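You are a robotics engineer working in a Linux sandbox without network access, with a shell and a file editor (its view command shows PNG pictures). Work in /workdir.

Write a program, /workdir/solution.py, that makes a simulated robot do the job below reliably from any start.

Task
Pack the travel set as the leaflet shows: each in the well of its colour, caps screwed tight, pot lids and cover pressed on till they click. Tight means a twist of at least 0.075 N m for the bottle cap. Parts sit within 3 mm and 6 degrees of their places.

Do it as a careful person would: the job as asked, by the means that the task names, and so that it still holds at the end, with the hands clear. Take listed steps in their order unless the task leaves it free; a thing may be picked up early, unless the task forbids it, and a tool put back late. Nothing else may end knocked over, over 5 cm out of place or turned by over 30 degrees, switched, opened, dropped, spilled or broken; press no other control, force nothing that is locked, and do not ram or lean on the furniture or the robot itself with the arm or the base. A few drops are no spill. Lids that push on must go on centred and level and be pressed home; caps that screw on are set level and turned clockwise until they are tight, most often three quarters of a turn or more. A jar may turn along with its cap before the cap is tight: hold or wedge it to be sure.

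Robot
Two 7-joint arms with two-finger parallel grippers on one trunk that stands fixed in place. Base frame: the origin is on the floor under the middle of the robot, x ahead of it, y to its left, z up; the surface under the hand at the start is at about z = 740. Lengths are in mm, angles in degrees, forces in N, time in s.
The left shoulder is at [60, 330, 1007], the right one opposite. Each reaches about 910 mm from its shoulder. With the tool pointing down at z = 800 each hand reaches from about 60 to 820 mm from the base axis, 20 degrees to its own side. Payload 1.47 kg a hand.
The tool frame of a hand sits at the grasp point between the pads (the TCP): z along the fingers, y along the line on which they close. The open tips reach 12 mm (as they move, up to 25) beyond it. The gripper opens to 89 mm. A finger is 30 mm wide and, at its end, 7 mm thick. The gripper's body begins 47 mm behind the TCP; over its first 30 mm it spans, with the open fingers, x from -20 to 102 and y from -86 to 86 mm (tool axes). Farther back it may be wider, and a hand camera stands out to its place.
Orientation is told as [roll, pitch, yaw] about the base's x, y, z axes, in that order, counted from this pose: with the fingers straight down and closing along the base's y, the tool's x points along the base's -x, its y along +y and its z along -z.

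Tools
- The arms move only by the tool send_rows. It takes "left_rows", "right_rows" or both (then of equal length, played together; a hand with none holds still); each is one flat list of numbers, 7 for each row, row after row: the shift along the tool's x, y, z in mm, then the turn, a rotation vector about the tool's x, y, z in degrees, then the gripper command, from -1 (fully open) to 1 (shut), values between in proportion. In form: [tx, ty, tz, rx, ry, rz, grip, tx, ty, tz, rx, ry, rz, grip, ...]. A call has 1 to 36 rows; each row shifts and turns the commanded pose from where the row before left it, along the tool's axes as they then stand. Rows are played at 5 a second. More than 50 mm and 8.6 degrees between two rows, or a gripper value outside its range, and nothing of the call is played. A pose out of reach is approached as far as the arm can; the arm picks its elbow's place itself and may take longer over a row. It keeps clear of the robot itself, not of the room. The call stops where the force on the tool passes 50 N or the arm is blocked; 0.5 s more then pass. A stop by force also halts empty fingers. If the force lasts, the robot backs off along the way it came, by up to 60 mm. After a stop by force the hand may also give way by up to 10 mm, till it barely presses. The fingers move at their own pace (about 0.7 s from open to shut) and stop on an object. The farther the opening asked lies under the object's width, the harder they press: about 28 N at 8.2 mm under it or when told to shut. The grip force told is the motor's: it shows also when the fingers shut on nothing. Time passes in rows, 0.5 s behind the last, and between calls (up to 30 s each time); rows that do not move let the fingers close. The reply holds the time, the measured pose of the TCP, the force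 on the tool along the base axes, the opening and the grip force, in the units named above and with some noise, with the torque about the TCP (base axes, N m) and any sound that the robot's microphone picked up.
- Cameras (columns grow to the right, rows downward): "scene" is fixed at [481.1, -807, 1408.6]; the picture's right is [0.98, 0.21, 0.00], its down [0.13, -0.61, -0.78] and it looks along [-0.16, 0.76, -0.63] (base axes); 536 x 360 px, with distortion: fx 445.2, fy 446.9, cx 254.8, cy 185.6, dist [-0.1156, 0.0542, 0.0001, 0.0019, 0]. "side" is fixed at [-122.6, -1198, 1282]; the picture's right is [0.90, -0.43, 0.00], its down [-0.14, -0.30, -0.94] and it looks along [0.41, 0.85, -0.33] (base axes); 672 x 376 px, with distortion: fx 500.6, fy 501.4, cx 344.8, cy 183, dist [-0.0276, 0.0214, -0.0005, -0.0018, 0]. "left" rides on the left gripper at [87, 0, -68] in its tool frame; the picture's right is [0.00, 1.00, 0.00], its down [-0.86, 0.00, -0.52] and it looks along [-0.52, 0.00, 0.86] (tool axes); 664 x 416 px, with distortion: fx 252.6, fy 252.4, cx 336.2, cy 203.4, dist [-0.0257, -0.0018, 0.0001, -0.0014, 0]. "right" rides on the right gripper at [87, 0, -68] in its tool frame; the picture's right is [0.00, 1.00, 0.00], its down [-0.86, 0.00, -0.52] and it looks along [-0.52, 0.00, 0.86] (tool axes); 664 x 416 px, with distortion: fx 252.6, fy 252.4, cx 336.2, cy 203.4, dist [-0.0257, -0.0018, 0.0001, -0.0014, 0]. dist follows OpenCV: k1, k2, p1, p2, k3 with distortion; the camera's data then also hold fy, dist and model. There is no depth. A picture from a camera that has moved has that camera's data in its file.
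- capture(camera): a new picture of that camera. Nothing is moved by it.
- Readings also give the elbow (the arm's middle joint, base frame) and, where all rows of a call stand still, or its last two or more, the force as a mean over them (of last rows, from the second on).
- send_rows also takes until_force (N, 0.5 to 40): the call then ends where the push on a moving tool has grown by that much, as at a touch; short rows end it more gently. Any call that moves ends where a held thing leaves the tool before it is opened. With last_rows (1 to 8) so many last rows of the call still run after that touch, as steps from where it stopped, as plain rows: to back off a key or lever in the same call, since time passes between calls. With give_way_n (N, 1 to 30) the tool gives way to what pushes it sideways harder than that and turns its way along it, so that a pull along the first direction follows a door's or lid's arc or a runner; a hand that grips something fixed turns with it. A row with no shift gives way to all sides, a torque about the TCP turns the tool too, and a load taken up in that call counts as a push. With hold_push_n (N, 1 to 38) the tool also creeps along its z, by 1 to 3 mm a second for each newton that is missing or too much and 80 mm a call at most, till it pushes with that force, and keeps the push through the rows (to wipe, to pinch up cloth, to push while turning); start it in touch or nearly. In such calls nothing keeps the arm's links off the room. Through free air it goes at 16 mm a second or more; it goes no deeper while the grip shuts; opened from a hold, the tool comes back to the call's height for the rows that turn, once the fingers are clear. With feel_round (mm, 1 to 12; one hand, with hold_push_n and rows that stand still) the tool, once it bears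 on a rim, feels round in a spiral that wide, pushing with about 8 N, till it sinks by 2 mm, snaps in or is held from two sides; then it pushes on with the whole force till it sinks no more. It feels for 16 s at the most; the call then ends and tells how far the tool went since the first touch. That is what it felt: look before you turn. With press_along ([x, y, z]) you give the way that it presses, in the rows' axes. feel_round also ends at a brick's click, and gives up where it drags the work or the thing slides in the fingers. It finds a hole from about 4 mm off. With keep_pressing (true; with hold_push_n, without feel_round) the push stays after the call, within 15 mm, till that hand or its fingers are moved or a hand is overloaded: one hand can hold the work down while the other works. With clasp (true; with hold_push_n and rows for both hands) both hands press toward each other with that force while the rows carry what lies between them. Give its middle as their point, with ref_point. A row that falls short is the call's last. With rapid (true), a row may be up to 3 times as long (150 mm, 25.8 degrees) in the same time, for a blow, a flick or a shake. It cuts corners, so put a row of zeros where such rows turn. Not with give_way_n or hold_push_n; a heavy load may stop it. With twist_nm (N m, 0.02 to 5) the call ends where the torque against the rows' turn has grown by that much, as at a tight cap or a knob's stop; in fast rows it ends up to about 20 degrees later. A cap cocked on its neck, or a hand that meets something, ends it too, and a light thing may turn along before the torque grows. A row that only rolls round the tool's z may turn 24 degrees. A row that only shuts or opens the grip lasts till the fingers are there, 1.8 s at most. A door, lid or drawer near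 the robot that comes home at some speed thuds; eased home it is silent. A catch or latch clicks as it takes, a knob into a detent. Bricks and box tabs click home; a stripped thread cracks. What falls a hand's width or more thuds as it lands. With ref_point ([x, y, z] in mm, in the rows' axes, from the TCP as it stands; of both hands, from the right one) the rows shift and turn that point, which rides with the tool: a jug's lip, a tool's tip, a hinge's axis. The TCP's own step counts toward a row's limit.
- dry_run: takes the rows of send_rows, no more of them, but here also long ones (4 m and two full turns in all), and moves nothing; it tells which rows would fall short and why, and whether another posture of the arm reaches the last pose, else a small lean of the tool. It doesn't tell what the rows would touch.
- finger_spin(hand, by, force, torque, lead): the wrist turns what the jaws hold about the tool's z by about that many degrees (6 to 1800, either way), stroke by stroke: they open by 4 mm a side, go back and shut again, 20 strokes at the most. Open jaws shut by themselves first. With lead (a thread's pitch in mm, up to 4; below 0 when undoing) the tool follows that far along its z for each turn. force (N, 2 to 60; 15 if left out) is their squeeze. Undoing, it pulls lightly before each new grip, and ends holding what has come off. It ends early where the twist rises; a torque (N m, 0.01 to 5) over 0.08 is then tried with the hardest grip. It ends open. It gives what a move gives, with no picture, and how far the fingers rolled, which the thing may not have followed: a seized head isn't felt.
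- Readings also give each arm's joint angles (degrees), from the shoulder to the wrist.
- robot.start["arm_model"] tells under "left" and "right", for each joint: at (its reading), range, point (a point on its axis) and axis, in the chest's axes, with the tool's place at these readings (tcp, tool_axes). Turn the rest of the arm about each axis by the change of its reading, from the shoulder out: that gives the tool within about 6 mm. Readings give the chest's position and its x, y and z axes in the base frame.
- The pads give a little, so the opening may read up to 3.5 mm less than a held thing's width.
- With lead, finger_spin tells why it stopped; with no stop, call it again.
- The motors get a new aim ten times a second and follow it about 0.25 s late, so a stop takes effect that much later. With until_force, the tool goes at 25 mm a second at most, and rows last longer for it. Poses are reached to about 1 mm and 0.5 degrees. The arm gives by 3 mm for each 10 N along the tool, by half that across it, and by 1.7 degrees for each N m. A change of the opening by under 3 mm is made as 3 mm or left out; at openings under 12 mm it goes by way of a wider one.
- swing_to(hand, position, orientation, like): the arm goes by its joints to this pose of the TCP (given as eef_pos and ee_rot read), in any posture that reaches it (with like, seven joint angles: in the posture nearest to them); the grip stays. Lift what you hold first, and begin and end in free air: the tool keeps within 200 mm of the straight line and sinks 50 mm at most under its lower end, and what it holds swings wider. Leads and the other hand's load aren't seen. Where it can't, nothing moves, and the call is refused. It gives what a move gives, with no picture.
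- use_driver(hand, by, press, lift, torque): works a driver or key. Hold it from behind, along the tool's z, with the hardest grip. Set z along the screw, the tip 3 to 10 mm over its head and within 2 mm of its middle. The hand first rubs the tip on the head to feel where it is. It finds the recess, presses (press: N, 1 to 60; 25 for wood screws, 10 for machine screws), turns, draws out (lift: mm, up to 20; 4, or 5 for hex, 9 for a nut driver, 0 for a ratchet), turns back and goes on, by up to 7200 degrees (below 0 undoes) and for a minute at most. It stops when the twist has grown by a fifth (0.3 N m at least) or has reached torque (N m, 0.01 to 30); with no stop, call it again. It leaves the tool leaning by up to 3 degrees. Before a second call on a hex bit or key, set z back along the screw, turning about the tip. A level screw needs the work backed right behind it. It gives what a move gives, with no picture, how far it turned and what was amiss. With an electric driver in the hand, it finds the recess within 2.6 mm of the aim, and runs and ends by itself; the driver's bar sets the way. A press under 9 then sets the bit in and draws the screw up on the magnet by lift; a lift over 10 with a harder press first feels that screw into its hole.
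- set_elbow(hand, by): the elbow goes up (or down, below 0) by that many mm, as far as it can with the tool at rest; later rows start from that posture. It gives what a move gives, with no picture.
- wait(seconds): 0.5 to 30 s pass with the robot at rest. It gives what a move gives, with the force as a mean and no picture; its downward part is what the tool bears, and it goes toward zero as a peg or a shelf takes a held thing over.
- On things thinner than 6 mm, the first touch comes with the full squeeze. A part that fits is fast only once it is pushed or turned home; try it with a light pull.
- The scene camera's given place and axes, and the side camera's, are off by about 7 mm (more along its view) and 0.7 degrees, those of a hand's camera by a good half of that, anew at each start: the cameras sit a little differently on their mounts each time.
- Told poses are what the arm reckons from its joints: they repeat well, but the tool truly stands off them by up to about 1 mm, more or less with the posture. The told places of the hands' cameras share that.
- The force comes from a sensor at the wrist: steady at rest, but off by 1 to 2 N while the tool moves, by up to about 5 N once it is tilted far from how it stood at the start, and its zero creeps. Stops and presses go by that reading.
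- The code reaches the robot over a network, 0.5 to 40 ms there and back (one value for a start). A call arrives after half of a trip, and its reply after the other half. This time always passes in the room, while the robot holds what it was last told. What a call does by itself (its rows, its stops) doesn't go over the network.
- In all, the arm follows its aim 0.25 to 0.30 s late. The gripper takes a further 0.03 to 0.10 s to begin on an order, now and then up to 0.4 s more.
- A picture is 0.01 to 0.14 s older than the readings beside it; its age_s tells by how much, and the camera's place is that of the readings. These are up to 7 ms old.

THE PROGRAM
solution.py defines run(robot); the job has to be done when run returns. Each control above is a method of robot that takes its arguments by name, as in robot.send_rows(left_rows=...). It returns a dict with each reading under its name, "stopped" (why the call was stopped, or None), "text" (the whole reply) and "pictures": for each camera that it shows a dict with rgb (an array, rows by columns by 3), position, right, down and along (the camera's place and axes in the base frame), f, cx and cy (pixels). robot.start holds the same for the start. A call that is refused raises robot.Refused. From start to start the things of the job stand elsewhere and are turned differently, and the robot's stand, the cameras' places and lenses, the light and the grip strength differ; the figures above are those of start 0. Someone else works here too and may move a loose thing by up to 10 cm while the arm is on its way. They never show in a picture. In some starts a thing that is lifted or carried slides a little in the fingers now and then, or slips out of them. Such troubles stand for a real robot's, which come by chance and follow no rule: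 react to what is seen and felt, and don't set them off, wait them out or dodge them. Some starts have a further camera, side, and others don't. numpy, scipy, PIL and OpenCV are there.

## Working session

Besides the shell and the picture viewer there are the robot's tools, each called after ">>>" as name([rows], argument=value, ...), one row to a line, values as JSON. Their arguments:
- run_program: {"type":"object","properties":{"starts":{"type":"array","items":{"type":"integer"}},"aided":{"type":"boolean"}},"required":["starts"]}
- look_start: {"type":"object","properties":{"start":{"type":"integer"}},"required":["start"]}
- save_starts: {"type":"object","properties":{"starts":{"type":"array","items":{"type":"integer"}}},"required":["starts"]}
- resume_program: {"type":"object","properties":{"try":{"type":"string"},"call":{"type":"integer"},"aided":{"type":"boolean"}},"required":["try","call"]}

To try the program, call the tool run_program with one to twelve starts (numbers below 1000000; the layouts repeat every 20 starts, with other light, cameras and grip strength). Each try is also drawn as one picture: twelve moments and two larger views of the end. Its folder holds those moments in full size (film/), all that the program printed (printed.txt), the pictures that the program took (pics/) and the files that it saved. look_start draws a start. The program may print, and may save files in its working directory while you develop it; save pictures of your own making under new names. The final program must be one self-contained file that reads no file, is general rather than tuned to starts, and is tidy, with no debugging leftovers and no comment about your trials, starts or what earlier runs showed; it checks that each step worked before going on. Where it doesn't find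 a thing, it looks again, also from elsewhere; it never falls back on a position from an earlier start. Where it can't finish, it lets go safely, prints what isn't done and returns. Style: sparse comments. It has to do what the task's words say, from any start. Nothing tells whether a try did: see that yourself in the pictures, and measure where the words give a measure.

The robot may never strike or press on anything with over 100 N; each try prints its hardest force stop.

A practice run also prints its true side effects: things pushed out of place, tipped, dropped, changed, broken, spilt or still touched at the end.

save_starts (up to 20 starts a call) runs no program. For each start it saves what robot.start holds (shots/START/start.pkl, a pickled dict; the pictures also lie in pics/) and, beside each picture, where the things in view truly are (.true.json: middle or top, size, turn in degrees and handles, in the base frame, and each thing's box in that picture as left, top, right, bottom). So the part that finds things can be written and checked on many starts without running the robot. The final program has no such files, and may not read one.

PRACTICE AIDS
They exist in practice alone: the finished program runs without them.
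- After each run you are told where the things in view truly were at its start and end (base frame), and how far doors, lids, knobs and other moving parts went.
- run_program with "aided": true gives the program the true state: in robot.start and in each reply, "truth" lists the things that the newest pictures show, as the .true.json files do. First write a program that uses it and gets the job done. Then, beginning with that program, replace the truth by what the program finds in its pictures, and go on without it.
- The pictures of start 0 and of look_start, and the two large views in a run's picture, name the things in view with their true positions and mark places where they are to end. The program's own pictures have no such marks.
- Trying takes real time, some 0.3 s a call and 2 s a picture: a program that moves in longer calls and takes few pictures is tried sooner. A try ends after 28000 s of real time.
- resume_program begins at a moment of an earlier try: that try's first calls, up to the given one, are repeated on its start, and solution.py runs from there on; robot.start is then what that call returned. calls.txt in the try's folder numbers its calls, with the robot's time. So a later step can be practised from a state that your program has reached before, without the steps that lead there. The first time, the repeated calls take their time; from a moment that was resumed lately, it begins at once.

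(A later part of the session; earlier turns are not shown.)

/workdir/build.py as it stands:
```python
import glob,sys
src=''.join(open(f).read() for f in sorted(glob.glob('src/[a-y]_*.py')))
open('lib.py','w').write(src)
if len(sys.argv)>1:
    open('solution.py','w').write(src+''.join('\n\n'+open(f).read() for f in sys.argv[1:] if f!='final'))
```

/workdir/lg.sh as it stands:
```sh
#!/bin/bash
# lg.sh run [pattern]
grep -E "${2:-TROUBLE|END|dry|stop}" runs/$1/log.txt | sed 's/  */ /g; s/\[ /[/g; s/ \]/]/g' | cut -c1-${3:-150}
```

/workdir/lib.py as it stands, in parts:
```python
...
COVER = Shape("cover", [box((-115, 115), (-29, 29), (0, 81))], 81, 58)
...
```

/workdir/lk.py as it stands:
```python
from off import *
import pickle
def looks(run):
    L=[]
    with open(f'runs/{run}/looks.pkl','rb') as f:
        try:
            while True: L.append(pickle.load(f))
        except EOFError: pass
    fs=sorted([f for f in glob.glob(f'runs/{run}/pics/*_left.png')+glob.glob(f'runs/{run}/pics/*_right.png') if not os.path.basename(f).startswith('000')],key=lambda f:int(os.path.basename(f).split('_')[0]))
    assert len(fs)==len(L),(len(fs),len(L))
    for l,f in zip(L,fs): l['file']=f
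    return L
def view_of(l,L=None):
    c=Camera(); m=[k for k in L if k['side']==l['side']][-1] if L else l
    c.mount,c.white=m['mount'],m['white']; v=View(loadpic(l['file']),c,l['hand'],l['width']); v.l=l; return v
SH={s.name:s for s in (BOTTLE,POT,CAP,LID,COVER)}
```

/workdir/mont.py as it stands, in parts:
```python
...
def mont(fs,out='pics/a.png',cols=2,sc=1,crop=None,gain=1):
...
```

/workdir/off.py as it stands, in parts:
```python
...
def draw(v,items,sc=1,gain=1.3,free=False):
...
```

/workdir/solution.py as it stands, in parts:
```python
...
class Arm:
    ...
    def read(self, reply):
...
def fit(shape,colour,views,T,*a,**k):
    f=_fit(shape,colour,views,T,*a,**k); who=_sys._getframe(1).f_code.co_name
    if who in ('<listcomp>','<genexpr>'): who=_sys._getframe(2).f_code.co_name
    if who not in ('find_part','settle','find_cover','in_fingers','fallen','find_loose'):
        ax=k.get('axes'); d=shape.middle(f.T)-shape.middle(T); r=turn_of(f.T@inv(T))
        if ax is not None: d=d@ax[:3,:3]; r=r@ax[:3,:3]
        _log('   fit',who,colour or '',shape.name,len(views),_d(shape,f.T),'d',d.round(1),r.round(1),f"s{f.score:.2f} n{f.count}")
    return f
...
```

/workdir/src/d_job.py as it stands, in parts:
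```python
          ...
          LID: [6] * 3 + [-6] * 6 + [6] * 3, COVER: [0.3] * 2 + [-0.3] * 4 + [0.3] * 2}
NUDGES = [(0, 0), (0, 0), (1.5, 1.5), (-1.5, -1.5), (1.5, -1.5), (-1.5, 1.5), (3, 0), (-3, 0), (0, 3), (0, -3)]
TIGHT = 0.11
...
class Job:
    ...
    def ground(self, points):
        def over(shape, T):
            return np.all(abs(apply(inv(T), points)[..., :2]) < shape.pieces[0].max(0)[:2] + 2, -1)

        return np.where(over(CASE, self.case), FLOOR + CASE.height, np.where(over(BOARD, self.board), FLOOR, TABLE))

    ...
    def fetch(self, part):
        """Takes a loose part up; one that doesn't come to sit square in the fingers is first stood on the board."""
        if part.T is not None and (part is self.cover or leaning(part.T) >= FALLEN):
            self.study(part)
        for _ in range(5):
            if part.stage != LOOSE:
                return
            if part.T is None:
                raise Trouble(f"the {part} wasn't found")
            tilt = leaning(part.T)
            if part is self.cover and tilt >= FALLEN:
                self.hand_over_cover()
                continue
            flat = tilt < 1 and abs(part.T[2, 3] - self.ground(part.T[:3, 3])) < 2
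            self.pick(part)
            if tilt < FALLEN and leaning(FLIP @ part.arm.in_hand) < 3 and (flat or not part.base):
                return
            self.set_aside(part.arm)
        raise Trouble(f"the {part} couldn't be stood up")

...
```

```bash
cd /workdir && sed -i "s/if who not in ('find_part','settle','find_cover','in_fingers','fallen','find_loose'):/if who not in ('find_part','settle','find_cover','in_fingers','fallen','find_loose','likeliest','likeness','search_cover'):/" dev.py && ./lg.sh 028_start29 "SCEN|found cover|TROUBLE|SET OK|FAILED|take|feel put|feel set|snap|END" 135; ./lg.sh 027_start20 "found pink cap|TROUBLE|take pink cap|feel (pick|set)|TRUE (new|held pink cap)" 150 | awk '/slipped/{f=1} f' | head -20
```

```text
[0 0s] SCENARIO (0, 0, 0) 0
[16 699s] found cover stage 0 [545.4 -14.5 784.9] y-91.2 t0.1 true [546.0, -14.0, 786.0] t0
[25 712s] take cover right w58.0 yaw -91 pitch 0 j7 -39.0 [-32.9 0. 37.2]
[30 718s] TROUBLE TEST DROP
[54 745s] found cover stage 0 [460.2 49.4 799.4] y-89.1 t5.2 true [461.0, 49.0, 801.0] t5
[70 763s] found cover stage 0 [460.4 49. 799.8] y-89.2 t4.9 true [461.0, 49.0, 801.0] t5
[80 783s] take cover right w58.0 yaw -89 pitch -5 j7 -24.6 [-32.1 -0. 37.6]
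[83 786s] TROUBLE the cover slipped out of the fingers
[113 822s] found cover stage 0 [453.6 46.1 808.2] y-89.6 t8.5 true [452.0, 46.0, 808.0] t13
[129 848s] found cover stage 0 [453.9 44.9 800.9] y-88.9 t9.8 true [452.0, 46.0, 808.0] t13
[139 868s] take cover right w59.2 yaw -89 pitch -3 j7 -16.6 [-31.9 0. 37.1]
[149 887s] feel put_in right [460.4 74.2 844.9] left 13.8 off [0.5 -0.1] [0.4 -0.4 1.2]
[159 908s] feel put_in right [460.2 76.1 844.] left 12.9 off [-0.6 0.3] [0.6 -1. -0.1]
[163 912s] SET OK
[163 912s] SCENARIO (12, 0, 0) 0
[179 932s] found cover stage 0 [459.8 46.8 791.3] y-89.5 t0.1 true [461.0, 47.0, 793.0] t0
[188 945s] take cover left w58.0 yaw 90 pitch 0 j7 -19.1 [-32.1 0. 36.7]
[193 950s] TROUBLE TEST DROP
[217 976s] found cover stage 0 [474.7 47.2 791.1] y-89.7 t0.1 true [468.0, 47.0, 802.0] t12
[233 995s] found cover stage 0 [465.7 47. 801.2] y-89.7 t6.0 true [468.0, 47.0, 802.0] t12
[236 999s] TROUBLE the cover isn't where it was
[266 1034s] found cover stage 0 [467.3 47. 801.5] y-90.1 t10.0 true [468.0, 47.0, 802.0] t12
[282 1060s] found cover stage 0 [465.7 47.2 801.5] y-89.3 t9.7 true [468.0, 47.0, 802.0] t12
[291 1073s] take cover left w58.8 yaw 91 pitch -0 j7 -45.1 [-31.9 0. 37.5]
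[301 1092s] feel put_in left [458.4 13.8 848.9] left 17.3 off [0.6 -0.] [0.2 0.6 1.1]
[311 1112s] feel put_in left [456. 13.9 848.8] left 17.2 off [0.2 -0.6] [-0.2 0.8 1.]
[322 1137s] feel put_in left [457.2 12.2 831.1] left -0.5 off [0.2 -0.2] [0.3 1.3 1.3]
[325 1140s] SET OK
[325 1140s] SCENARIO (30, 10, 0) 0
[340 1158s] found cover stage 0 [454.4 45.1 791.7] y-89.5 t1.1 true [456.0, 45.0, 793.0] t0
[349 1171s] take cover left w58.3 yaw 91 pitch 0 j7 -47.7 [-31.7 0. 36.4]
[354 1176s] TROUBLE TEST DROP
[378 1201s] found cover stage 0 [546. 61.1 773.7] y94.2 t90.0 true [547.0, 61.0, 775.0] t90
[394 1220s] found cover stage 0 [545.7 61.6 773.6] y94.3 t90.0 true [547.0, 61.0, 775.0] t90
[403 1237s] take cover left w80.8 yaw -86 pitch 0 j7 125.0 [-60.2 0. 27.3]
[405 1240s] TROUBLE the cover slipped out of the fingers
[435 1271s] found cover stage 0 [522.6 107.1 774.3] y90.4 t90.1 true [522.0, 107.0, 777.0] t94
[451 1298s] found cover stage 0 [521.8 107.3 774.8] y90.1 t90.2 true [522.0, 107.0, 777.0] t94
[460 1314s] take cover left w80.4 yaw -90 pitch -0 j7 107.7 [-60.2 0. 28.]
[471 1336s] take cover right w59.2 yaw 180 pitch 0 j7 -25.4 [-0.5 0. 36.7]
[484 1361s] feel set_aside right [347.7 -14.4 825.9] left 3.0 off [0.1 -0.2] [0.1 0. 1.2]
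[501 1381s] found cover stage 0 [345.9 -15. 785.4] y-89.7 t0.1 true [346.0, -15.0, 786.0] t0
[510 1394s] take cover right w58.0 yaw -90 pitch -0 j7 -20.7 [-32.1 0. 37.2]
[520 1415s] feel put_in right [451.4 77.2 828.6] left -2.6 off [-0.1 0.4] [-0.2 -0.5 2.4]
[524 1419s] SET OK
[524 1419s] SCENARIO (-45, 0, 0) 0
[540 1438s] found cover stage 0 [451.1 45.5 791.] y-89.1 t0.1 true [452.0, 45.0, 793.0] t0
[550 1458s] take cover right w58.0 yaw -89 pitch -0 j7 -20.7 [-32.1 -0. 36.5]
[555 1464s] TROUBLE TEST DROP
[579 1490s] found cover stage 0 [308.8 49.9 774.2] y67.5 t90.0 true [310.0, 50.0, 775.0] t90
[595 1509s] found cover stage 0 [309.3 50.2 774.2] y67.8 t90.0 true [310.0, 50.0, 775.0] t90
[606 1529s] take cover right w80.8 yaw -112 pitch 0 j7 -32.3 [-60.2 0. 26.1]
[616 1549s] take cover left w58.0 yaw 180 pitch 0 j7 -18.2 [-0.4 0. 38.5]
[628 1573s] feel set_aside left [337.7 -15.8 825.8] left 1.2 off [0.2 0.2] [0. 0.4 0.7]
[646 1596s] found cover stage 0 [336.6 -15.4 785.5] y-90.0 t0.1 true [337.0, -15.0, 786.0] t0
[656 1616s] take cover left w58.0 yaw 90 pitch -0 j7 -15.4 [-31.5 0. 36.1]
[666 1633s] feel put_in left [451.4 13. 858.7] left 28.6 off [-0.1 0.4] [-0.2 1.1 2.2]
[666 1633s] TROUBLE something is in the way of the cover
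[677 1648s] feel set_aside left [337.9 -46.1 835.7] left 13.6 off [-0.4 -0.1] [-0.7 0.7 2.1]
[696 1672s] found cover stage 0 [337.2 -13.6 785.6] y-89.9 t0.2 true [338.0, -13.0, 786.0] t0
[722 1707s] found cover stage 0 [336.8 -12.5 786.1] y-89.9 t0.1 true [338.0, -13.0, 786.0] t0
[738 1733s] found cover stage 0 [337.4 -13.3 785.6] y-89.9 t0.0 true [338.0, -13.0, 786.0] t0
[747 1746s] take cover right w58.0 yaw -90 pitch -0 j7 -60.7 [-32.2 -0. 38.]
[758 1764s] feel put_in right [451.2 76.6 859.6] left 27.5 off [-0.7 0.3] [0.3 0.4 1.1]
[758 1764s] TROUBLE something is in the way of the cover
[768 1779s] feel set_aside right [348.3 7.8 837.2] left 13.1 off [0.2 0.4] [0.1 0.2 0.6]
[785 1800s] found cover stage 0 [347.8 -24.9 785.4] y-89.8 t0.1 true [348.0, -25.0, 786.0] t0
[805 1824s] found cover stage 0 [347.4 -24.1 785.1] y-89.6 t0.1 true [348.0, -25.0, 786.0] t0
[821 1843s] found cover stage 0 [347.8 -24.7 785.5] y-89.8 t0.1 true [348.0, -25.0, 786.0] t0
[832 1864s] take cover left w58.0 yaw 90 pitch 0 j7 -67.3 [-32. -0. 36.7]
[842 1886s] feel put_in left [451. 12.4 828.7] left -2.2 off [-0.2 0.6] [-0.6 1.7 1.2]
[845 1888s] SET OK
[845 1888s] SCENARIO (0, 30, 0) 0
[860 1907s] found cover stage 0 [449.4 45.1 790.9] y-88.8 t0.1 true [451.0, 45.0, 793.0] t0
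[869 1920s] take cover left w58.0 yaw 91 pitch 0 j7 -76.6 [-32.4 0. 35.9]
[874 1925s] TROUBLE TEST DROP
[898 1950s] found cover stage 0 [448.8 56.9 801.5] y-88.5 t6.1 true [449.0, 96.0, 798.0] t6
[914 1969s] found cover stage 0 [448.2 50.2 802.7] y-89.0 t6.3 true [449.0, 96.0, 798.0] t6
[923 1987s] take cover left w58.0 yaw -89 pitch -6 j7 77.1 [-31.8 0. 37.4]
[933 2010s] feel put_in left [448.9 12.7 846.7] left 15.4 off [-0.3 0.1] [-0.3 1.4 1.9]
[938 2017s] TROUBLE the cover slid in the fingers
[948 2033s] feel set_aside left [337.9 -46.9 823.1] left -0.3 off [0.2 -0.1] [-0.6 1.2 1.5]
[967 2056s] found cover stage 0 [336.8 -65. 785.5] y-89.7 t0.1 true [337.0, -65.0, 786.0] t0
[993 2092s] found cover stage 0 [336.6 -64.5 786.6] y-89.6 t0.1 true [337.0, -65.0, 786.0] t0
[1009 2118s] found cover stage 0 [336.9 -64.9 785.6] y-89.8 t0.1 true [337.0, -65.0, 786.0] t0
[1018 2131s] take cover right w58.0 yaw -90 pitch 0 j7 -39.1 [-32.2 0. 37.4]
[1029 2154s] feel put_in right [448.6 77.6 829.5] left -2.0 off [0.4 0.7] [0.1 0. 1.9]
[1033 2157s] SET OK
[1033 2157s] SCENARIO (5, 0, 0) 15
[1049 2177s] found cover stage 0 [447.7 45.6 791.] y-88.9 t0.1 true [449.0, 45.0, 793.0] t0
[1059 2197s] take cover right w58.0 yaw -89 pitch -0 j7 -22.8 [-32.2 0. 36.9]
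[1064 2203s] TROUBLE TEST DROP
[1088 2229s] found cover stage 0 [538.4 132.7 785.7] y-51.2 t179.8 true [539.0, 132.0, 786.0] t180
[1104 2249s] found cover stage 0 [538.2 132.8 785.9] y48.9 t179.9 true [539.0, 132.0, 786.0] t180
[1113 2262s] take cover left w58.0 yaw 114 pitch 0 j7 -15.1 [-60. 0. 36.2]
[1125 2284s] take cover right w80.8 yaw -180 pitch 0 j7 -25.0 [0.3 0. 26.9]
[1137 2309s] feel set_aside right [337.8 -35.3 803.] left 1.2 off [-0.2 -0.] [-0.3 0.7 1.4]
[1154 2330s] found cover stage 0 [337. -34.9 773.8] y89.9 t90.0 true [338.0, -35.0, 775.0] t90
[1157 2339s] TROUBLE the cover isn't where it was
[1187 2371s] found cover stage 0 [364.7 21.9 773.9] y91.7 t90.0 true [366.0, 21.0, 775.0] t90
[1203 2397s] found cover stage 0 [365. 21.9 773.9] y91.6 t89.9 true [366.0, 21.0, 775.0] t90
[1212 2414s] take cover left w80.8 yaw -88 pitch 0 j7 81.7 [-60.3 0. 26.5]
[1222 2435s] take cover right w58.0 yaw 180 pitch 0 j7 -25.7 [0.2 0. 36.2]
[1235 2457s] feel set_aside right [338.7 -14.8 842.9] left 20.6 off [0.3 0.8] [0. 0.4 1.4]
[1252 2478s] found cover stage 0 [338.3 -15.7 785.5] y-90.3 t0.1 true [339.0, -16.0, 786.0] t0
[1263 2498s] take cover left w58.0 yaw 90 pitch 0 j7 -71.8 [-32.2 0. 37.1]
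[1273 2520s] feel put_in left [447.7 11.8 829.1] left -2.1 off [0.4 -0.] [0.2 0.9 0.4]
[1288 2539s] ['heard: snap'] ['press', 'pack', '_p']
[1302 2556s] END
[122 170s] TROUBLE the pink cap slipped out of the fingers
[131 182s] TRUE new bottle cap [375.0, 8.0, 757.0] tilt 166
[146 196s] found pink cap stage 0 [371.9 7.2 758.5] y109.2 t90.0 true [375.0, 8.0, 757.0] t166
[162 215s] found pink cap stage 0 [374. 7.8 758.1] y122.8 t166.2 true [375.0, 8.0, 757.0] t166
[172 237s] feel pick right [372.9 23.3 785.4] left 0.2 off [-0.1 0.3] [-0.1 -1.8 1.2]
[173 238s] TROUBLE the fingers missed the pink cap
[184 255s] TRUE new cream pot [299.0, -78.0, 763.0] tilt 0
[205 275s] found pink cap stage 0 [371.6 2.3 754.5] y61.9 t180.0 true [374.0, 3.0, 757.0] t166
[221 301s] found pink cap stage 0 [372.9 2.7 758.] y-137.5 t164.9 true [374.0, 3.0, 757.0] t166
[229 317s] feel pick left [366.3 19.3 779.5] left -0.2 off [0.2 0.] [0.2 0.8 0.]
[230 318s] take pink cap left w23.9 yaw 88 pitch 53 j7 -176.1 [-8.2 0. 26.6]
[238 334s] feel set_aside left [315.8 -27. 777.8] left 1.5 off [-0.9 -0.3] [-0.3 -0.6 0.7]
[244 344s] TRUE new bottle cap [321.0, -6.0, 758.0] tilt 90
[256 357s] found pink cap stage 0 [321.1 -6.9 758.5] y-179.6 t90.0 true [321.0, -6.0, 758.0] t90
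[264 370s] feel pick right [320.9 11.1 776.7] left 0.3 off [0.3 -0.1] [-0.2 -1.7 1.2]
[265 371s] take pink cap right w24.8 yaw -89 pitch -35 j7 -17.1 [-4.3 0. 25.2]
[273 388s] feel set_aside right [308.4 -4.8 772.5] left 0.3 off [0.8 -0.2] [-1.9 0.8 0.3]
[278 395s] TRUE new bottle cap [327.0, -5.0, 754.0] tilt 0
[290 407s] found pink cap stage 0 [326.7 -5.4 754.5] y-8.8 t0.0 true [327.0, -5.0, 754.0] t0
[298 420s] feel pick right [327.3 -5.3 775.7] left -0.2 off [0.3 -0.1] [0.4 0.2 0.5]
```

```bash
cd /workdir && ./lg.sh 028_start29 "TRUE held|HOLD|TROUBLE|take|feel put" 110 | awk '{split($1,a,"["); if (a[2]>640 && a[2]<850) print}'; cat runs/027*/log.txt | grep -E "TRUE held cover|HOLD cover" | sed 's/  */ /g; s/\[ /[/g' | cut -d']' -f2- | sed 's/TRUE held cover off//; s/HOLD cover//' | tr '\n' ';'; cat > v13.py <<'EOF'
from v12 import *
ims=[]
for run,a,b in (('027_start36',486,489),('028_start29',657,661)):
    for l in looks(run):
        if a<=l['call']<=b: v=view_of(l); ims.append(draw(v,[(COVER,l['hand']@l['in_hand'])]))
mont(ims,cols=2)
EOF
python v13.py 2>&1 | tail -3
```

```text
[656 1616s] take cover left w58.0 yaw 90 pitch -0 j7 -15.4 [-31.5 0. 36.1]
[657 1616s] TRUE held cover off [-0.4 0.6 -1.5] tilt 0 est 0
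[660 1619s] TRUE held cover off [1.5 -0.4 6.] tilt 4 est 0
[660 1619s] HOLD cover slid 0.9 s0.53>0.38
[666 1633s] feel put_in left [451.4 13. 858.7] left 28.6 off [-0.1 0.4] [-0.2 1.1 2.2]
[666 1633s] TROUBLE something is in the way of the cover
[747 1746s] take cover right w58.0 yaw -90 pitch -0 j7 -60.7 [-32.2 -0. 38.]
[748 1746s] TRUE held cover off [0.3 0.2 -0.4] tilt 0 est 0
[752 1750s] TRUE held cover off [-0.1 0.7 -1.] tilt 0 est 0
[752 1750s] HOLD cover slid 0.1 s0.88>0.74
[758 1764s] feel put_in right [451.2 76.6 859.6] left 27.5 off [-0.7 0.3] [0.3 0.4 1.1]
[758 1764s] TROUBLE something is in the way of the cover
[832 1864s] take cover left w58.0 yaw 90 pitch 0 j7 -67.3 [-32. -0. 36.7]
[833 1864s] TRUE held cover off [0.3 -0.2 -1.5] tilt 0 est 0
[836 1867s] TRUE held cover off [-0.3 -0.3 -1.3] tilt 0 est 0
[836 1867s] HOLD cover slid 0.2 s0.63>0.69
[842 1886s] feel put_in left [451. 12.4 828.7] left -2.2 off [-0.2 0.6] [-0.6 1.7 1.2]
  [0.2 -0.3 -0.6] tilt 0 est 0;  [0.7 0.5 -1.4] tilt 0 est 0;  slid 0.4 s0.88>0.82;  [0.7 -0.3 -1.6] tilt 0 est 0;  [0. 0.6 -0.6] tilt 0 est 0;  slid 0.1 s0.76>0.88;  [0.6 -0.1 -1.6] tilt 0 est 0;  [0.6 -0.7 -1.1] tilt 0 est 0;  slid 0.2 s0.55>0.61;  [1. -1.2 -2.6] tilt 0 est 0;  [0.2 -0.4 -2.2] tilt 0 est 0;  slid 0.6 s0.72>0.76;  [-0.5 -0.5 -2.6] tilt 0 est 0;  [-1. -0.5 -2.4] tilt 0 est 0;  [-0.5 -0.5 -1.9] tilt 1 est 1;  [-1.2 -0.2 -2.3] tilt 0 est 0;  [-0.9 0.6 -3. ] tilt 0 est 0;  [-1. -0.7 -2. ] tilt 0 est 0;  [-1.7 -0.5 -2.5] tilt 0 est 0;  [-0.3 -0.2 -1.6] tilt 0 est 0;  [-1.1 -0.1 -1.9] tilt 1 est 1;  [-1.4 -0.2 -2.4] tilt 0 est 0;  [-1.1 0.2 -1.2] tilt 0 est 0;  [-1.5 0. -2. ] tilt 0 est 0;  [-1.7 0. -2.2] tilt 0 est 0;  [-0.4 -0.2 -2.5] tilt 1 est 0;  [-0.6 -0. -2.8] tilt 1 est 1;  [-0.6 -0.8 -2.1] tilt 0 est 0;  [-1. -0.3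 -1.9] tilt 0 est 0;  [-0.8 -0.3 -2. ] tilt 0 est 0;  [-2.2 0.1 -1.7] tilt 0 est 0;  [-0.4 -0.7 -2.8] tilt 0 est 0;  [-1.3 -0.2 -2.6] tilt 0 est 0;  [-1.6 -0.2 -2.8] tilt 0 est 0;  [-0.5 0.1 -1.3] tilt 0 est 0;  [-1.4 -0.8 -1.4] tilt 0 est 0;  [-1.7 -0.1 -1.9] tilt 0 est 0;  [1.7 -0.7 -2.6] tilt 0 est 0;  [1. -0.2 -2.1] tilt 0 est 0;  [1.2 0.2 -2.7] tilt 0 est 0;  [0.7 -0.3 -2.5] tilt 0 est 0;  [1. 0.2 -1.4] tilt 0 est 0;  [0.6 -0.2 -1.5] tilt 0 est 0;  [-0. 0.4 -1.4] tilt 0 est 0;  [1.9 0.5 -1.6] tilt 1 est 1;  [1.1 -0.2 -1.8] tilt 0 est 0;  [0.9 -0.2 -1.5] tilt 0 est 0;  [1.4 0.3 -1.1] tilt 0 est 0;  [0.6 -0.3 -1.3] tilt 0 est 0;  [0.2 -0.5 -1.9] tilt 0 est 0;  [1.8 -0.4 -1.5] tilt 0 est 0;  [1.1 -0.2 -1.7] tilt 0 est 0;  [0.7 0.4 -1.7] tilt 0 est 0;  [1.4 0.5 -1.3] tilt 0 est 0;  [1.3 0. -1.8] tilt 0 est 0;  [0.4 -0.5 -2.1] tilt 0 est 0;  [1.5 -0.7 -1.9] tilt 0 est 0;  [1.1 -0.2 -1.9] tilt 0 est 0;  [1.2 -0.8 -1.4] tilt 0 est 0;  [1. 0.1 -1.3] tilt 0 est 0;  [1.2 0.4 -1.8] tilt 0 est 0;  [0.9 -0.5 -0.9] tilt 0 est 0;  [0.7 -0.6 -1.6] tilt 0 est 0;  [0.5 0.4 -1.1] tilt 0 est 0;  slid 0.4 s0.71>0.75;  [0.8 -0.6 -1.3] tilt 0 est 0;  [1. -0.8 -0.9] tilt 0 est 0;  slid 0.5 s0.91>0.86;  [-0.3 0.6 -1. ] tilt 0 est 0;  [0.2 -0.3 -1.7] tilt 0 est 0;  slid 0.3 s0.59>0.57;  [-0.3 0.4 -1.8] tilt 0 est 0;  [0.4 -0.1 -1.4] tilt 0 est 0;  slid 0.6 s0.69>0.79;  [0.3 -0.1 -1.5] tilt 0 est 0;  [0.7 -0.6 -1. ] tilt 0 est 0;  slid 0.1 s0.89>0.61;  [-0.1 -0.8 -2. ] tilt 0 est 0;  [1.4 0.1 4.6] tilt 4 est 0;  slid 0.4 s0.73>0.36;  [0.1 -0.2 -1.4] tilt 0 est 0;  [-0.4 0.1 -0.9] tilt 0 est 0;  slid 0.3 s0.75>0.63;  [-0.5 0.2 -1.5] tilt 0 est 0;  [0.4 -0. -1.4] tilt 0 est 0;  slid 0.5 s0.64>0.51;  [0. 0.5 -0.8] tilt 0 est 0;  [-0.2 0.4 -1.4] tilt 0 est 0;  slid 0.1 s0.64>0.75;  [-0.1 0.3 -2.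 ] tilt 0 est 1;  [-0.6 0.5 -1.4] tilt 0 est 0;  [-0.5 -0.4 -1.3] tilt 0 est 0;  [0.1 -0.2 -1.6] tilt 0 est 0;  [-0.6 0. -1.2] tilt 0 est 0;  [-0.6 0.2 -1.2] tilt 0 est 0;  [0.1 0. -1.4] tilt 0 est 0;  [-0.4 -0.1 -1.3] tilt 0 est 0;  [-0.5 0.2 -1. ] tilt 0 est 1;  [-0.5 0.1 -0.9] tilt 0 est 0;  [-0.2 0.4 -1.3] tilt 0 est 0;  [0.1 0.2 -1.4] tilt 0 est 0;  [-0.2 0. -1.3] tilt 1 est 0;  [-0. 0.2 -1.2] tilt 0 est 0;  [-0.9 -0.2 -1.4] tilt 0 est 0;  [-0.8 -0. -1.1] tilt 0 est 0;  [-0.4 0.1 -1.9] tilt 0 est 0;  [-0.5 0.2 -1.5] tilt 0 est 0;  [0.2 0.5 -1.2] tilt 0 est 0;  [-0.7 -0. -0.9] tilt 0 est 0;  [-0.7 -0.3 -1.6] tilt 0 est 0;  [-0. 0.2 -1.8] tilt 0 est 0;  [0.2 -0.2 -1.1] tilt 0 est 0;  [-0.5 0.4 -1.1] tilt 0 est 0;  [0. -0.4 -1.6] tilt 0 est 0;  [-0.7 0.1 -2.8] tilt 0 est 0;  [-1. 0.3 -2.1] tilt 0 est 0;  [-1. -0.5 -2.7] tilt 0 est 0;  [-0.8 0.2 -2.3] tilt 1 est 0;  [-0.9 0.4 -2. ] tilt 0 est 0;  [-0.8 -0.2 -2.7] tilt 0 est 0;  [-0.6 0. -3.2] tilt 0 est 0;  [-0.8 -0.2 -2.7] tilt 0 est 0;  [-0.8 -0.3 -2.3] tilt 0 est 0;  [-0.5 0.2 -2.7] tilt 0 est 0;  [-0.7 0.2 -2.1] tilt 0 est 0;  [-0.1 -0. -2.4] tilt 0 est 0;  [-0.1 0.5 -1.9] tilt 0 est 0;  [-0.9 -0.3 -2.3] tilt 0 est 0;  [-0.3 0.1 -2.2] tilt 0 est 0;  [-0.8 0.4 -2.1] tilt 0 est 0;  [-0.6 0.3 -2.6] tilt 0 est 0;  [-0.6 0.1 -2.5] tilt 0 est 0;  [-0.9 -0.4 -1.9] tilt 0 est 0;  [-0.2 0.1 -2.1] tilt 1 est 0;  [-0.3 0.5 -2.5] tilt 1 est 0;  [-0.5 0.7 -2.6] tilt 0 est 0;  [-0.3 0.1 -2.8] tilt 0 est 0;  [-0.8 -0. -2.7] tilt 0 est 0;  [-1. 0.3 -2. ] tilt 0 est 0;  [45.7 0.2 -2.4] tilt 0 est 0;  [46. 0.6 -1.7] tilt 0 est 0;  [45.4 0.2 -1.9] tilt 0 est 0;  [45.9 0.1 -1.7] tilt 0 est 0;  [46.1 -0.5 -2.5] tilt 0 est 0;  [45.6 0.1 -2.3] tilt 0 est 0;  [46. -0.2 -1.6] tilt 0 est 0;  [45.4 -0.6 -2.5] tilt 0 est 0;  [44.9 -0.4 -2.3] tilt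 0 est 0;  [45.5 -0.3 -1.7] tilt 0 est 0;  [45.5 0.5 -1.6] tilt 0 est 0;  [45.6 0.5 -1.7] tilt 0 est 0;  [45.9 -0.6 -1.8] tilt 0 est 0;  [45.5 0.2 -2.4] tilt 0 est 0;  [45.3 0.4 -2.1] tilt 0 est 0;  [45.7 -0.3 -1.8] tilt 0 est 0;  [44.9 0.1 -2.5] tilt 0 est 0;  [45.6 -0.4 -2.2] tilt 0 est 0;  [45.1 -0.4 -2.1] tilt 0 est 0;  [45.6 0.4 -1.9] tilt 0 est 0;  [45.3 -0.2 -2.3] tilt 0 est 0;  [46.1 0.3 -2.2] tilt 0 est 0;  [45.7 -0.1 -1.8] tilt 0 est 0;  [45.4 -0.4 -2.4] tilt 0 est 0;  [45.2 0. -2.5] tilt 0 est 0;  [1. -0.4 -2.6] tilt 0 est 0;  [0.7 0.2 -2.4] tilt 0 est 0;  [0.9 0.2 -1.5] tilt 0 est 0;  [0.5 0.3 -1.5] tilt 0 est 0;  [0.7 -0.5 -2.1] tilt 0 est 0;  [0.9 -0.3 -2.7] tilt 0 est 0;  [0.3 -0.7 -2.1] tilt 0 est 0;  [0.4 0.1 -1.6] tilt 0 est 0;  [0.5 0.2 -2.3] tilt 0 est 0;  [0. 0.1 -1.8] tilt 0 est 0;  [0.8 -0.3 -1.9] tilt 0 est 0;  [0.7 -0.5 -2.4] tilt 0 est 0;  [0.1 -0.3 -1.6] tilt 0 est 0;  [0.9 0.3 -2.4] tilt 1 est 0;  [0.9 0.1 -2.3] tilt 1 est 1;  [0.2 -0.2 -2.3] tilt 1 est 0;  [0.5 0. -2.3] tilt 0 est 0;  [0.3 0. -1.7] tilt 0 est 0;  [0.5 -0.7 -1.8] tilt 0 est 0;  [0.4 0. -1.9] tilt 0 est 0;  [-0.1 0.3 -1.9] tilt 0 est 0;  [0.3 0.1 -1.6] tilt 0 est 0;  [0. -0.1 -1.6] tilt 0 est 0;  [0.1 -0.3 -2. ] tilt 0 est 0;  [-0.1 -0. -2.2] tilt 0 est 1;  [-0. -0. -1.7] tilt 0 est 0;  [-0.6 -0.1 -1.6] tilt 0 est 0;  slid 0.9 s0.48>0.46;    assert len(fs)==len(L),(len(fs),len(L))
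           ^^^^^^^^^^^^^^^
AssertionError: (279, 278)
```

```bash
cd /workdir && python - <<'EOF'
p='src/d_job.py'; s=open(p).read()
s=s.replace("flat = tilt < 1 and abs(part.T[2, 3] - self.ground(part.T[:3, 3])) < 2","flat = tilt < 2 and abs(part.T[2, 3] - self.ground(part.T[:3, 3])) < 3")
s=s.replace("and (flat or not part.base):","and (flat or part.shape.foil):")
s=s.replace("NUDGES = [(0, 0), (0, 0), (1.5, 1.5), (-1.5, -1.5), (1.5, -1.5), (-1.5, 1.5), (3, 0), (-3, 0), (0, 3), (0, -3)]","NUDGES = [(0, 0), (0, 0), (1.5, 1.5), (-1.5, -1.5), (1.5, -1.5), (-1.5, 1.5)]")
open(p,'w').write(s)
EOF
cat runs/02[37]*/log.txt | grep "feel put_in" | sed -E 's/.*left ([-0-9.]+) off.*/\1/' | sort -n | tail -12 | tr '\n' ' '; cp -r src bak/src_029; python build.py dev.py && python -c "import ast;ast.parse(open('solution.py').read())"
```

```text
13.5 15.5 15.5 15.6 15.7 15.8 15.9 15.9 16.0 16.1 17.0 28.2 
```

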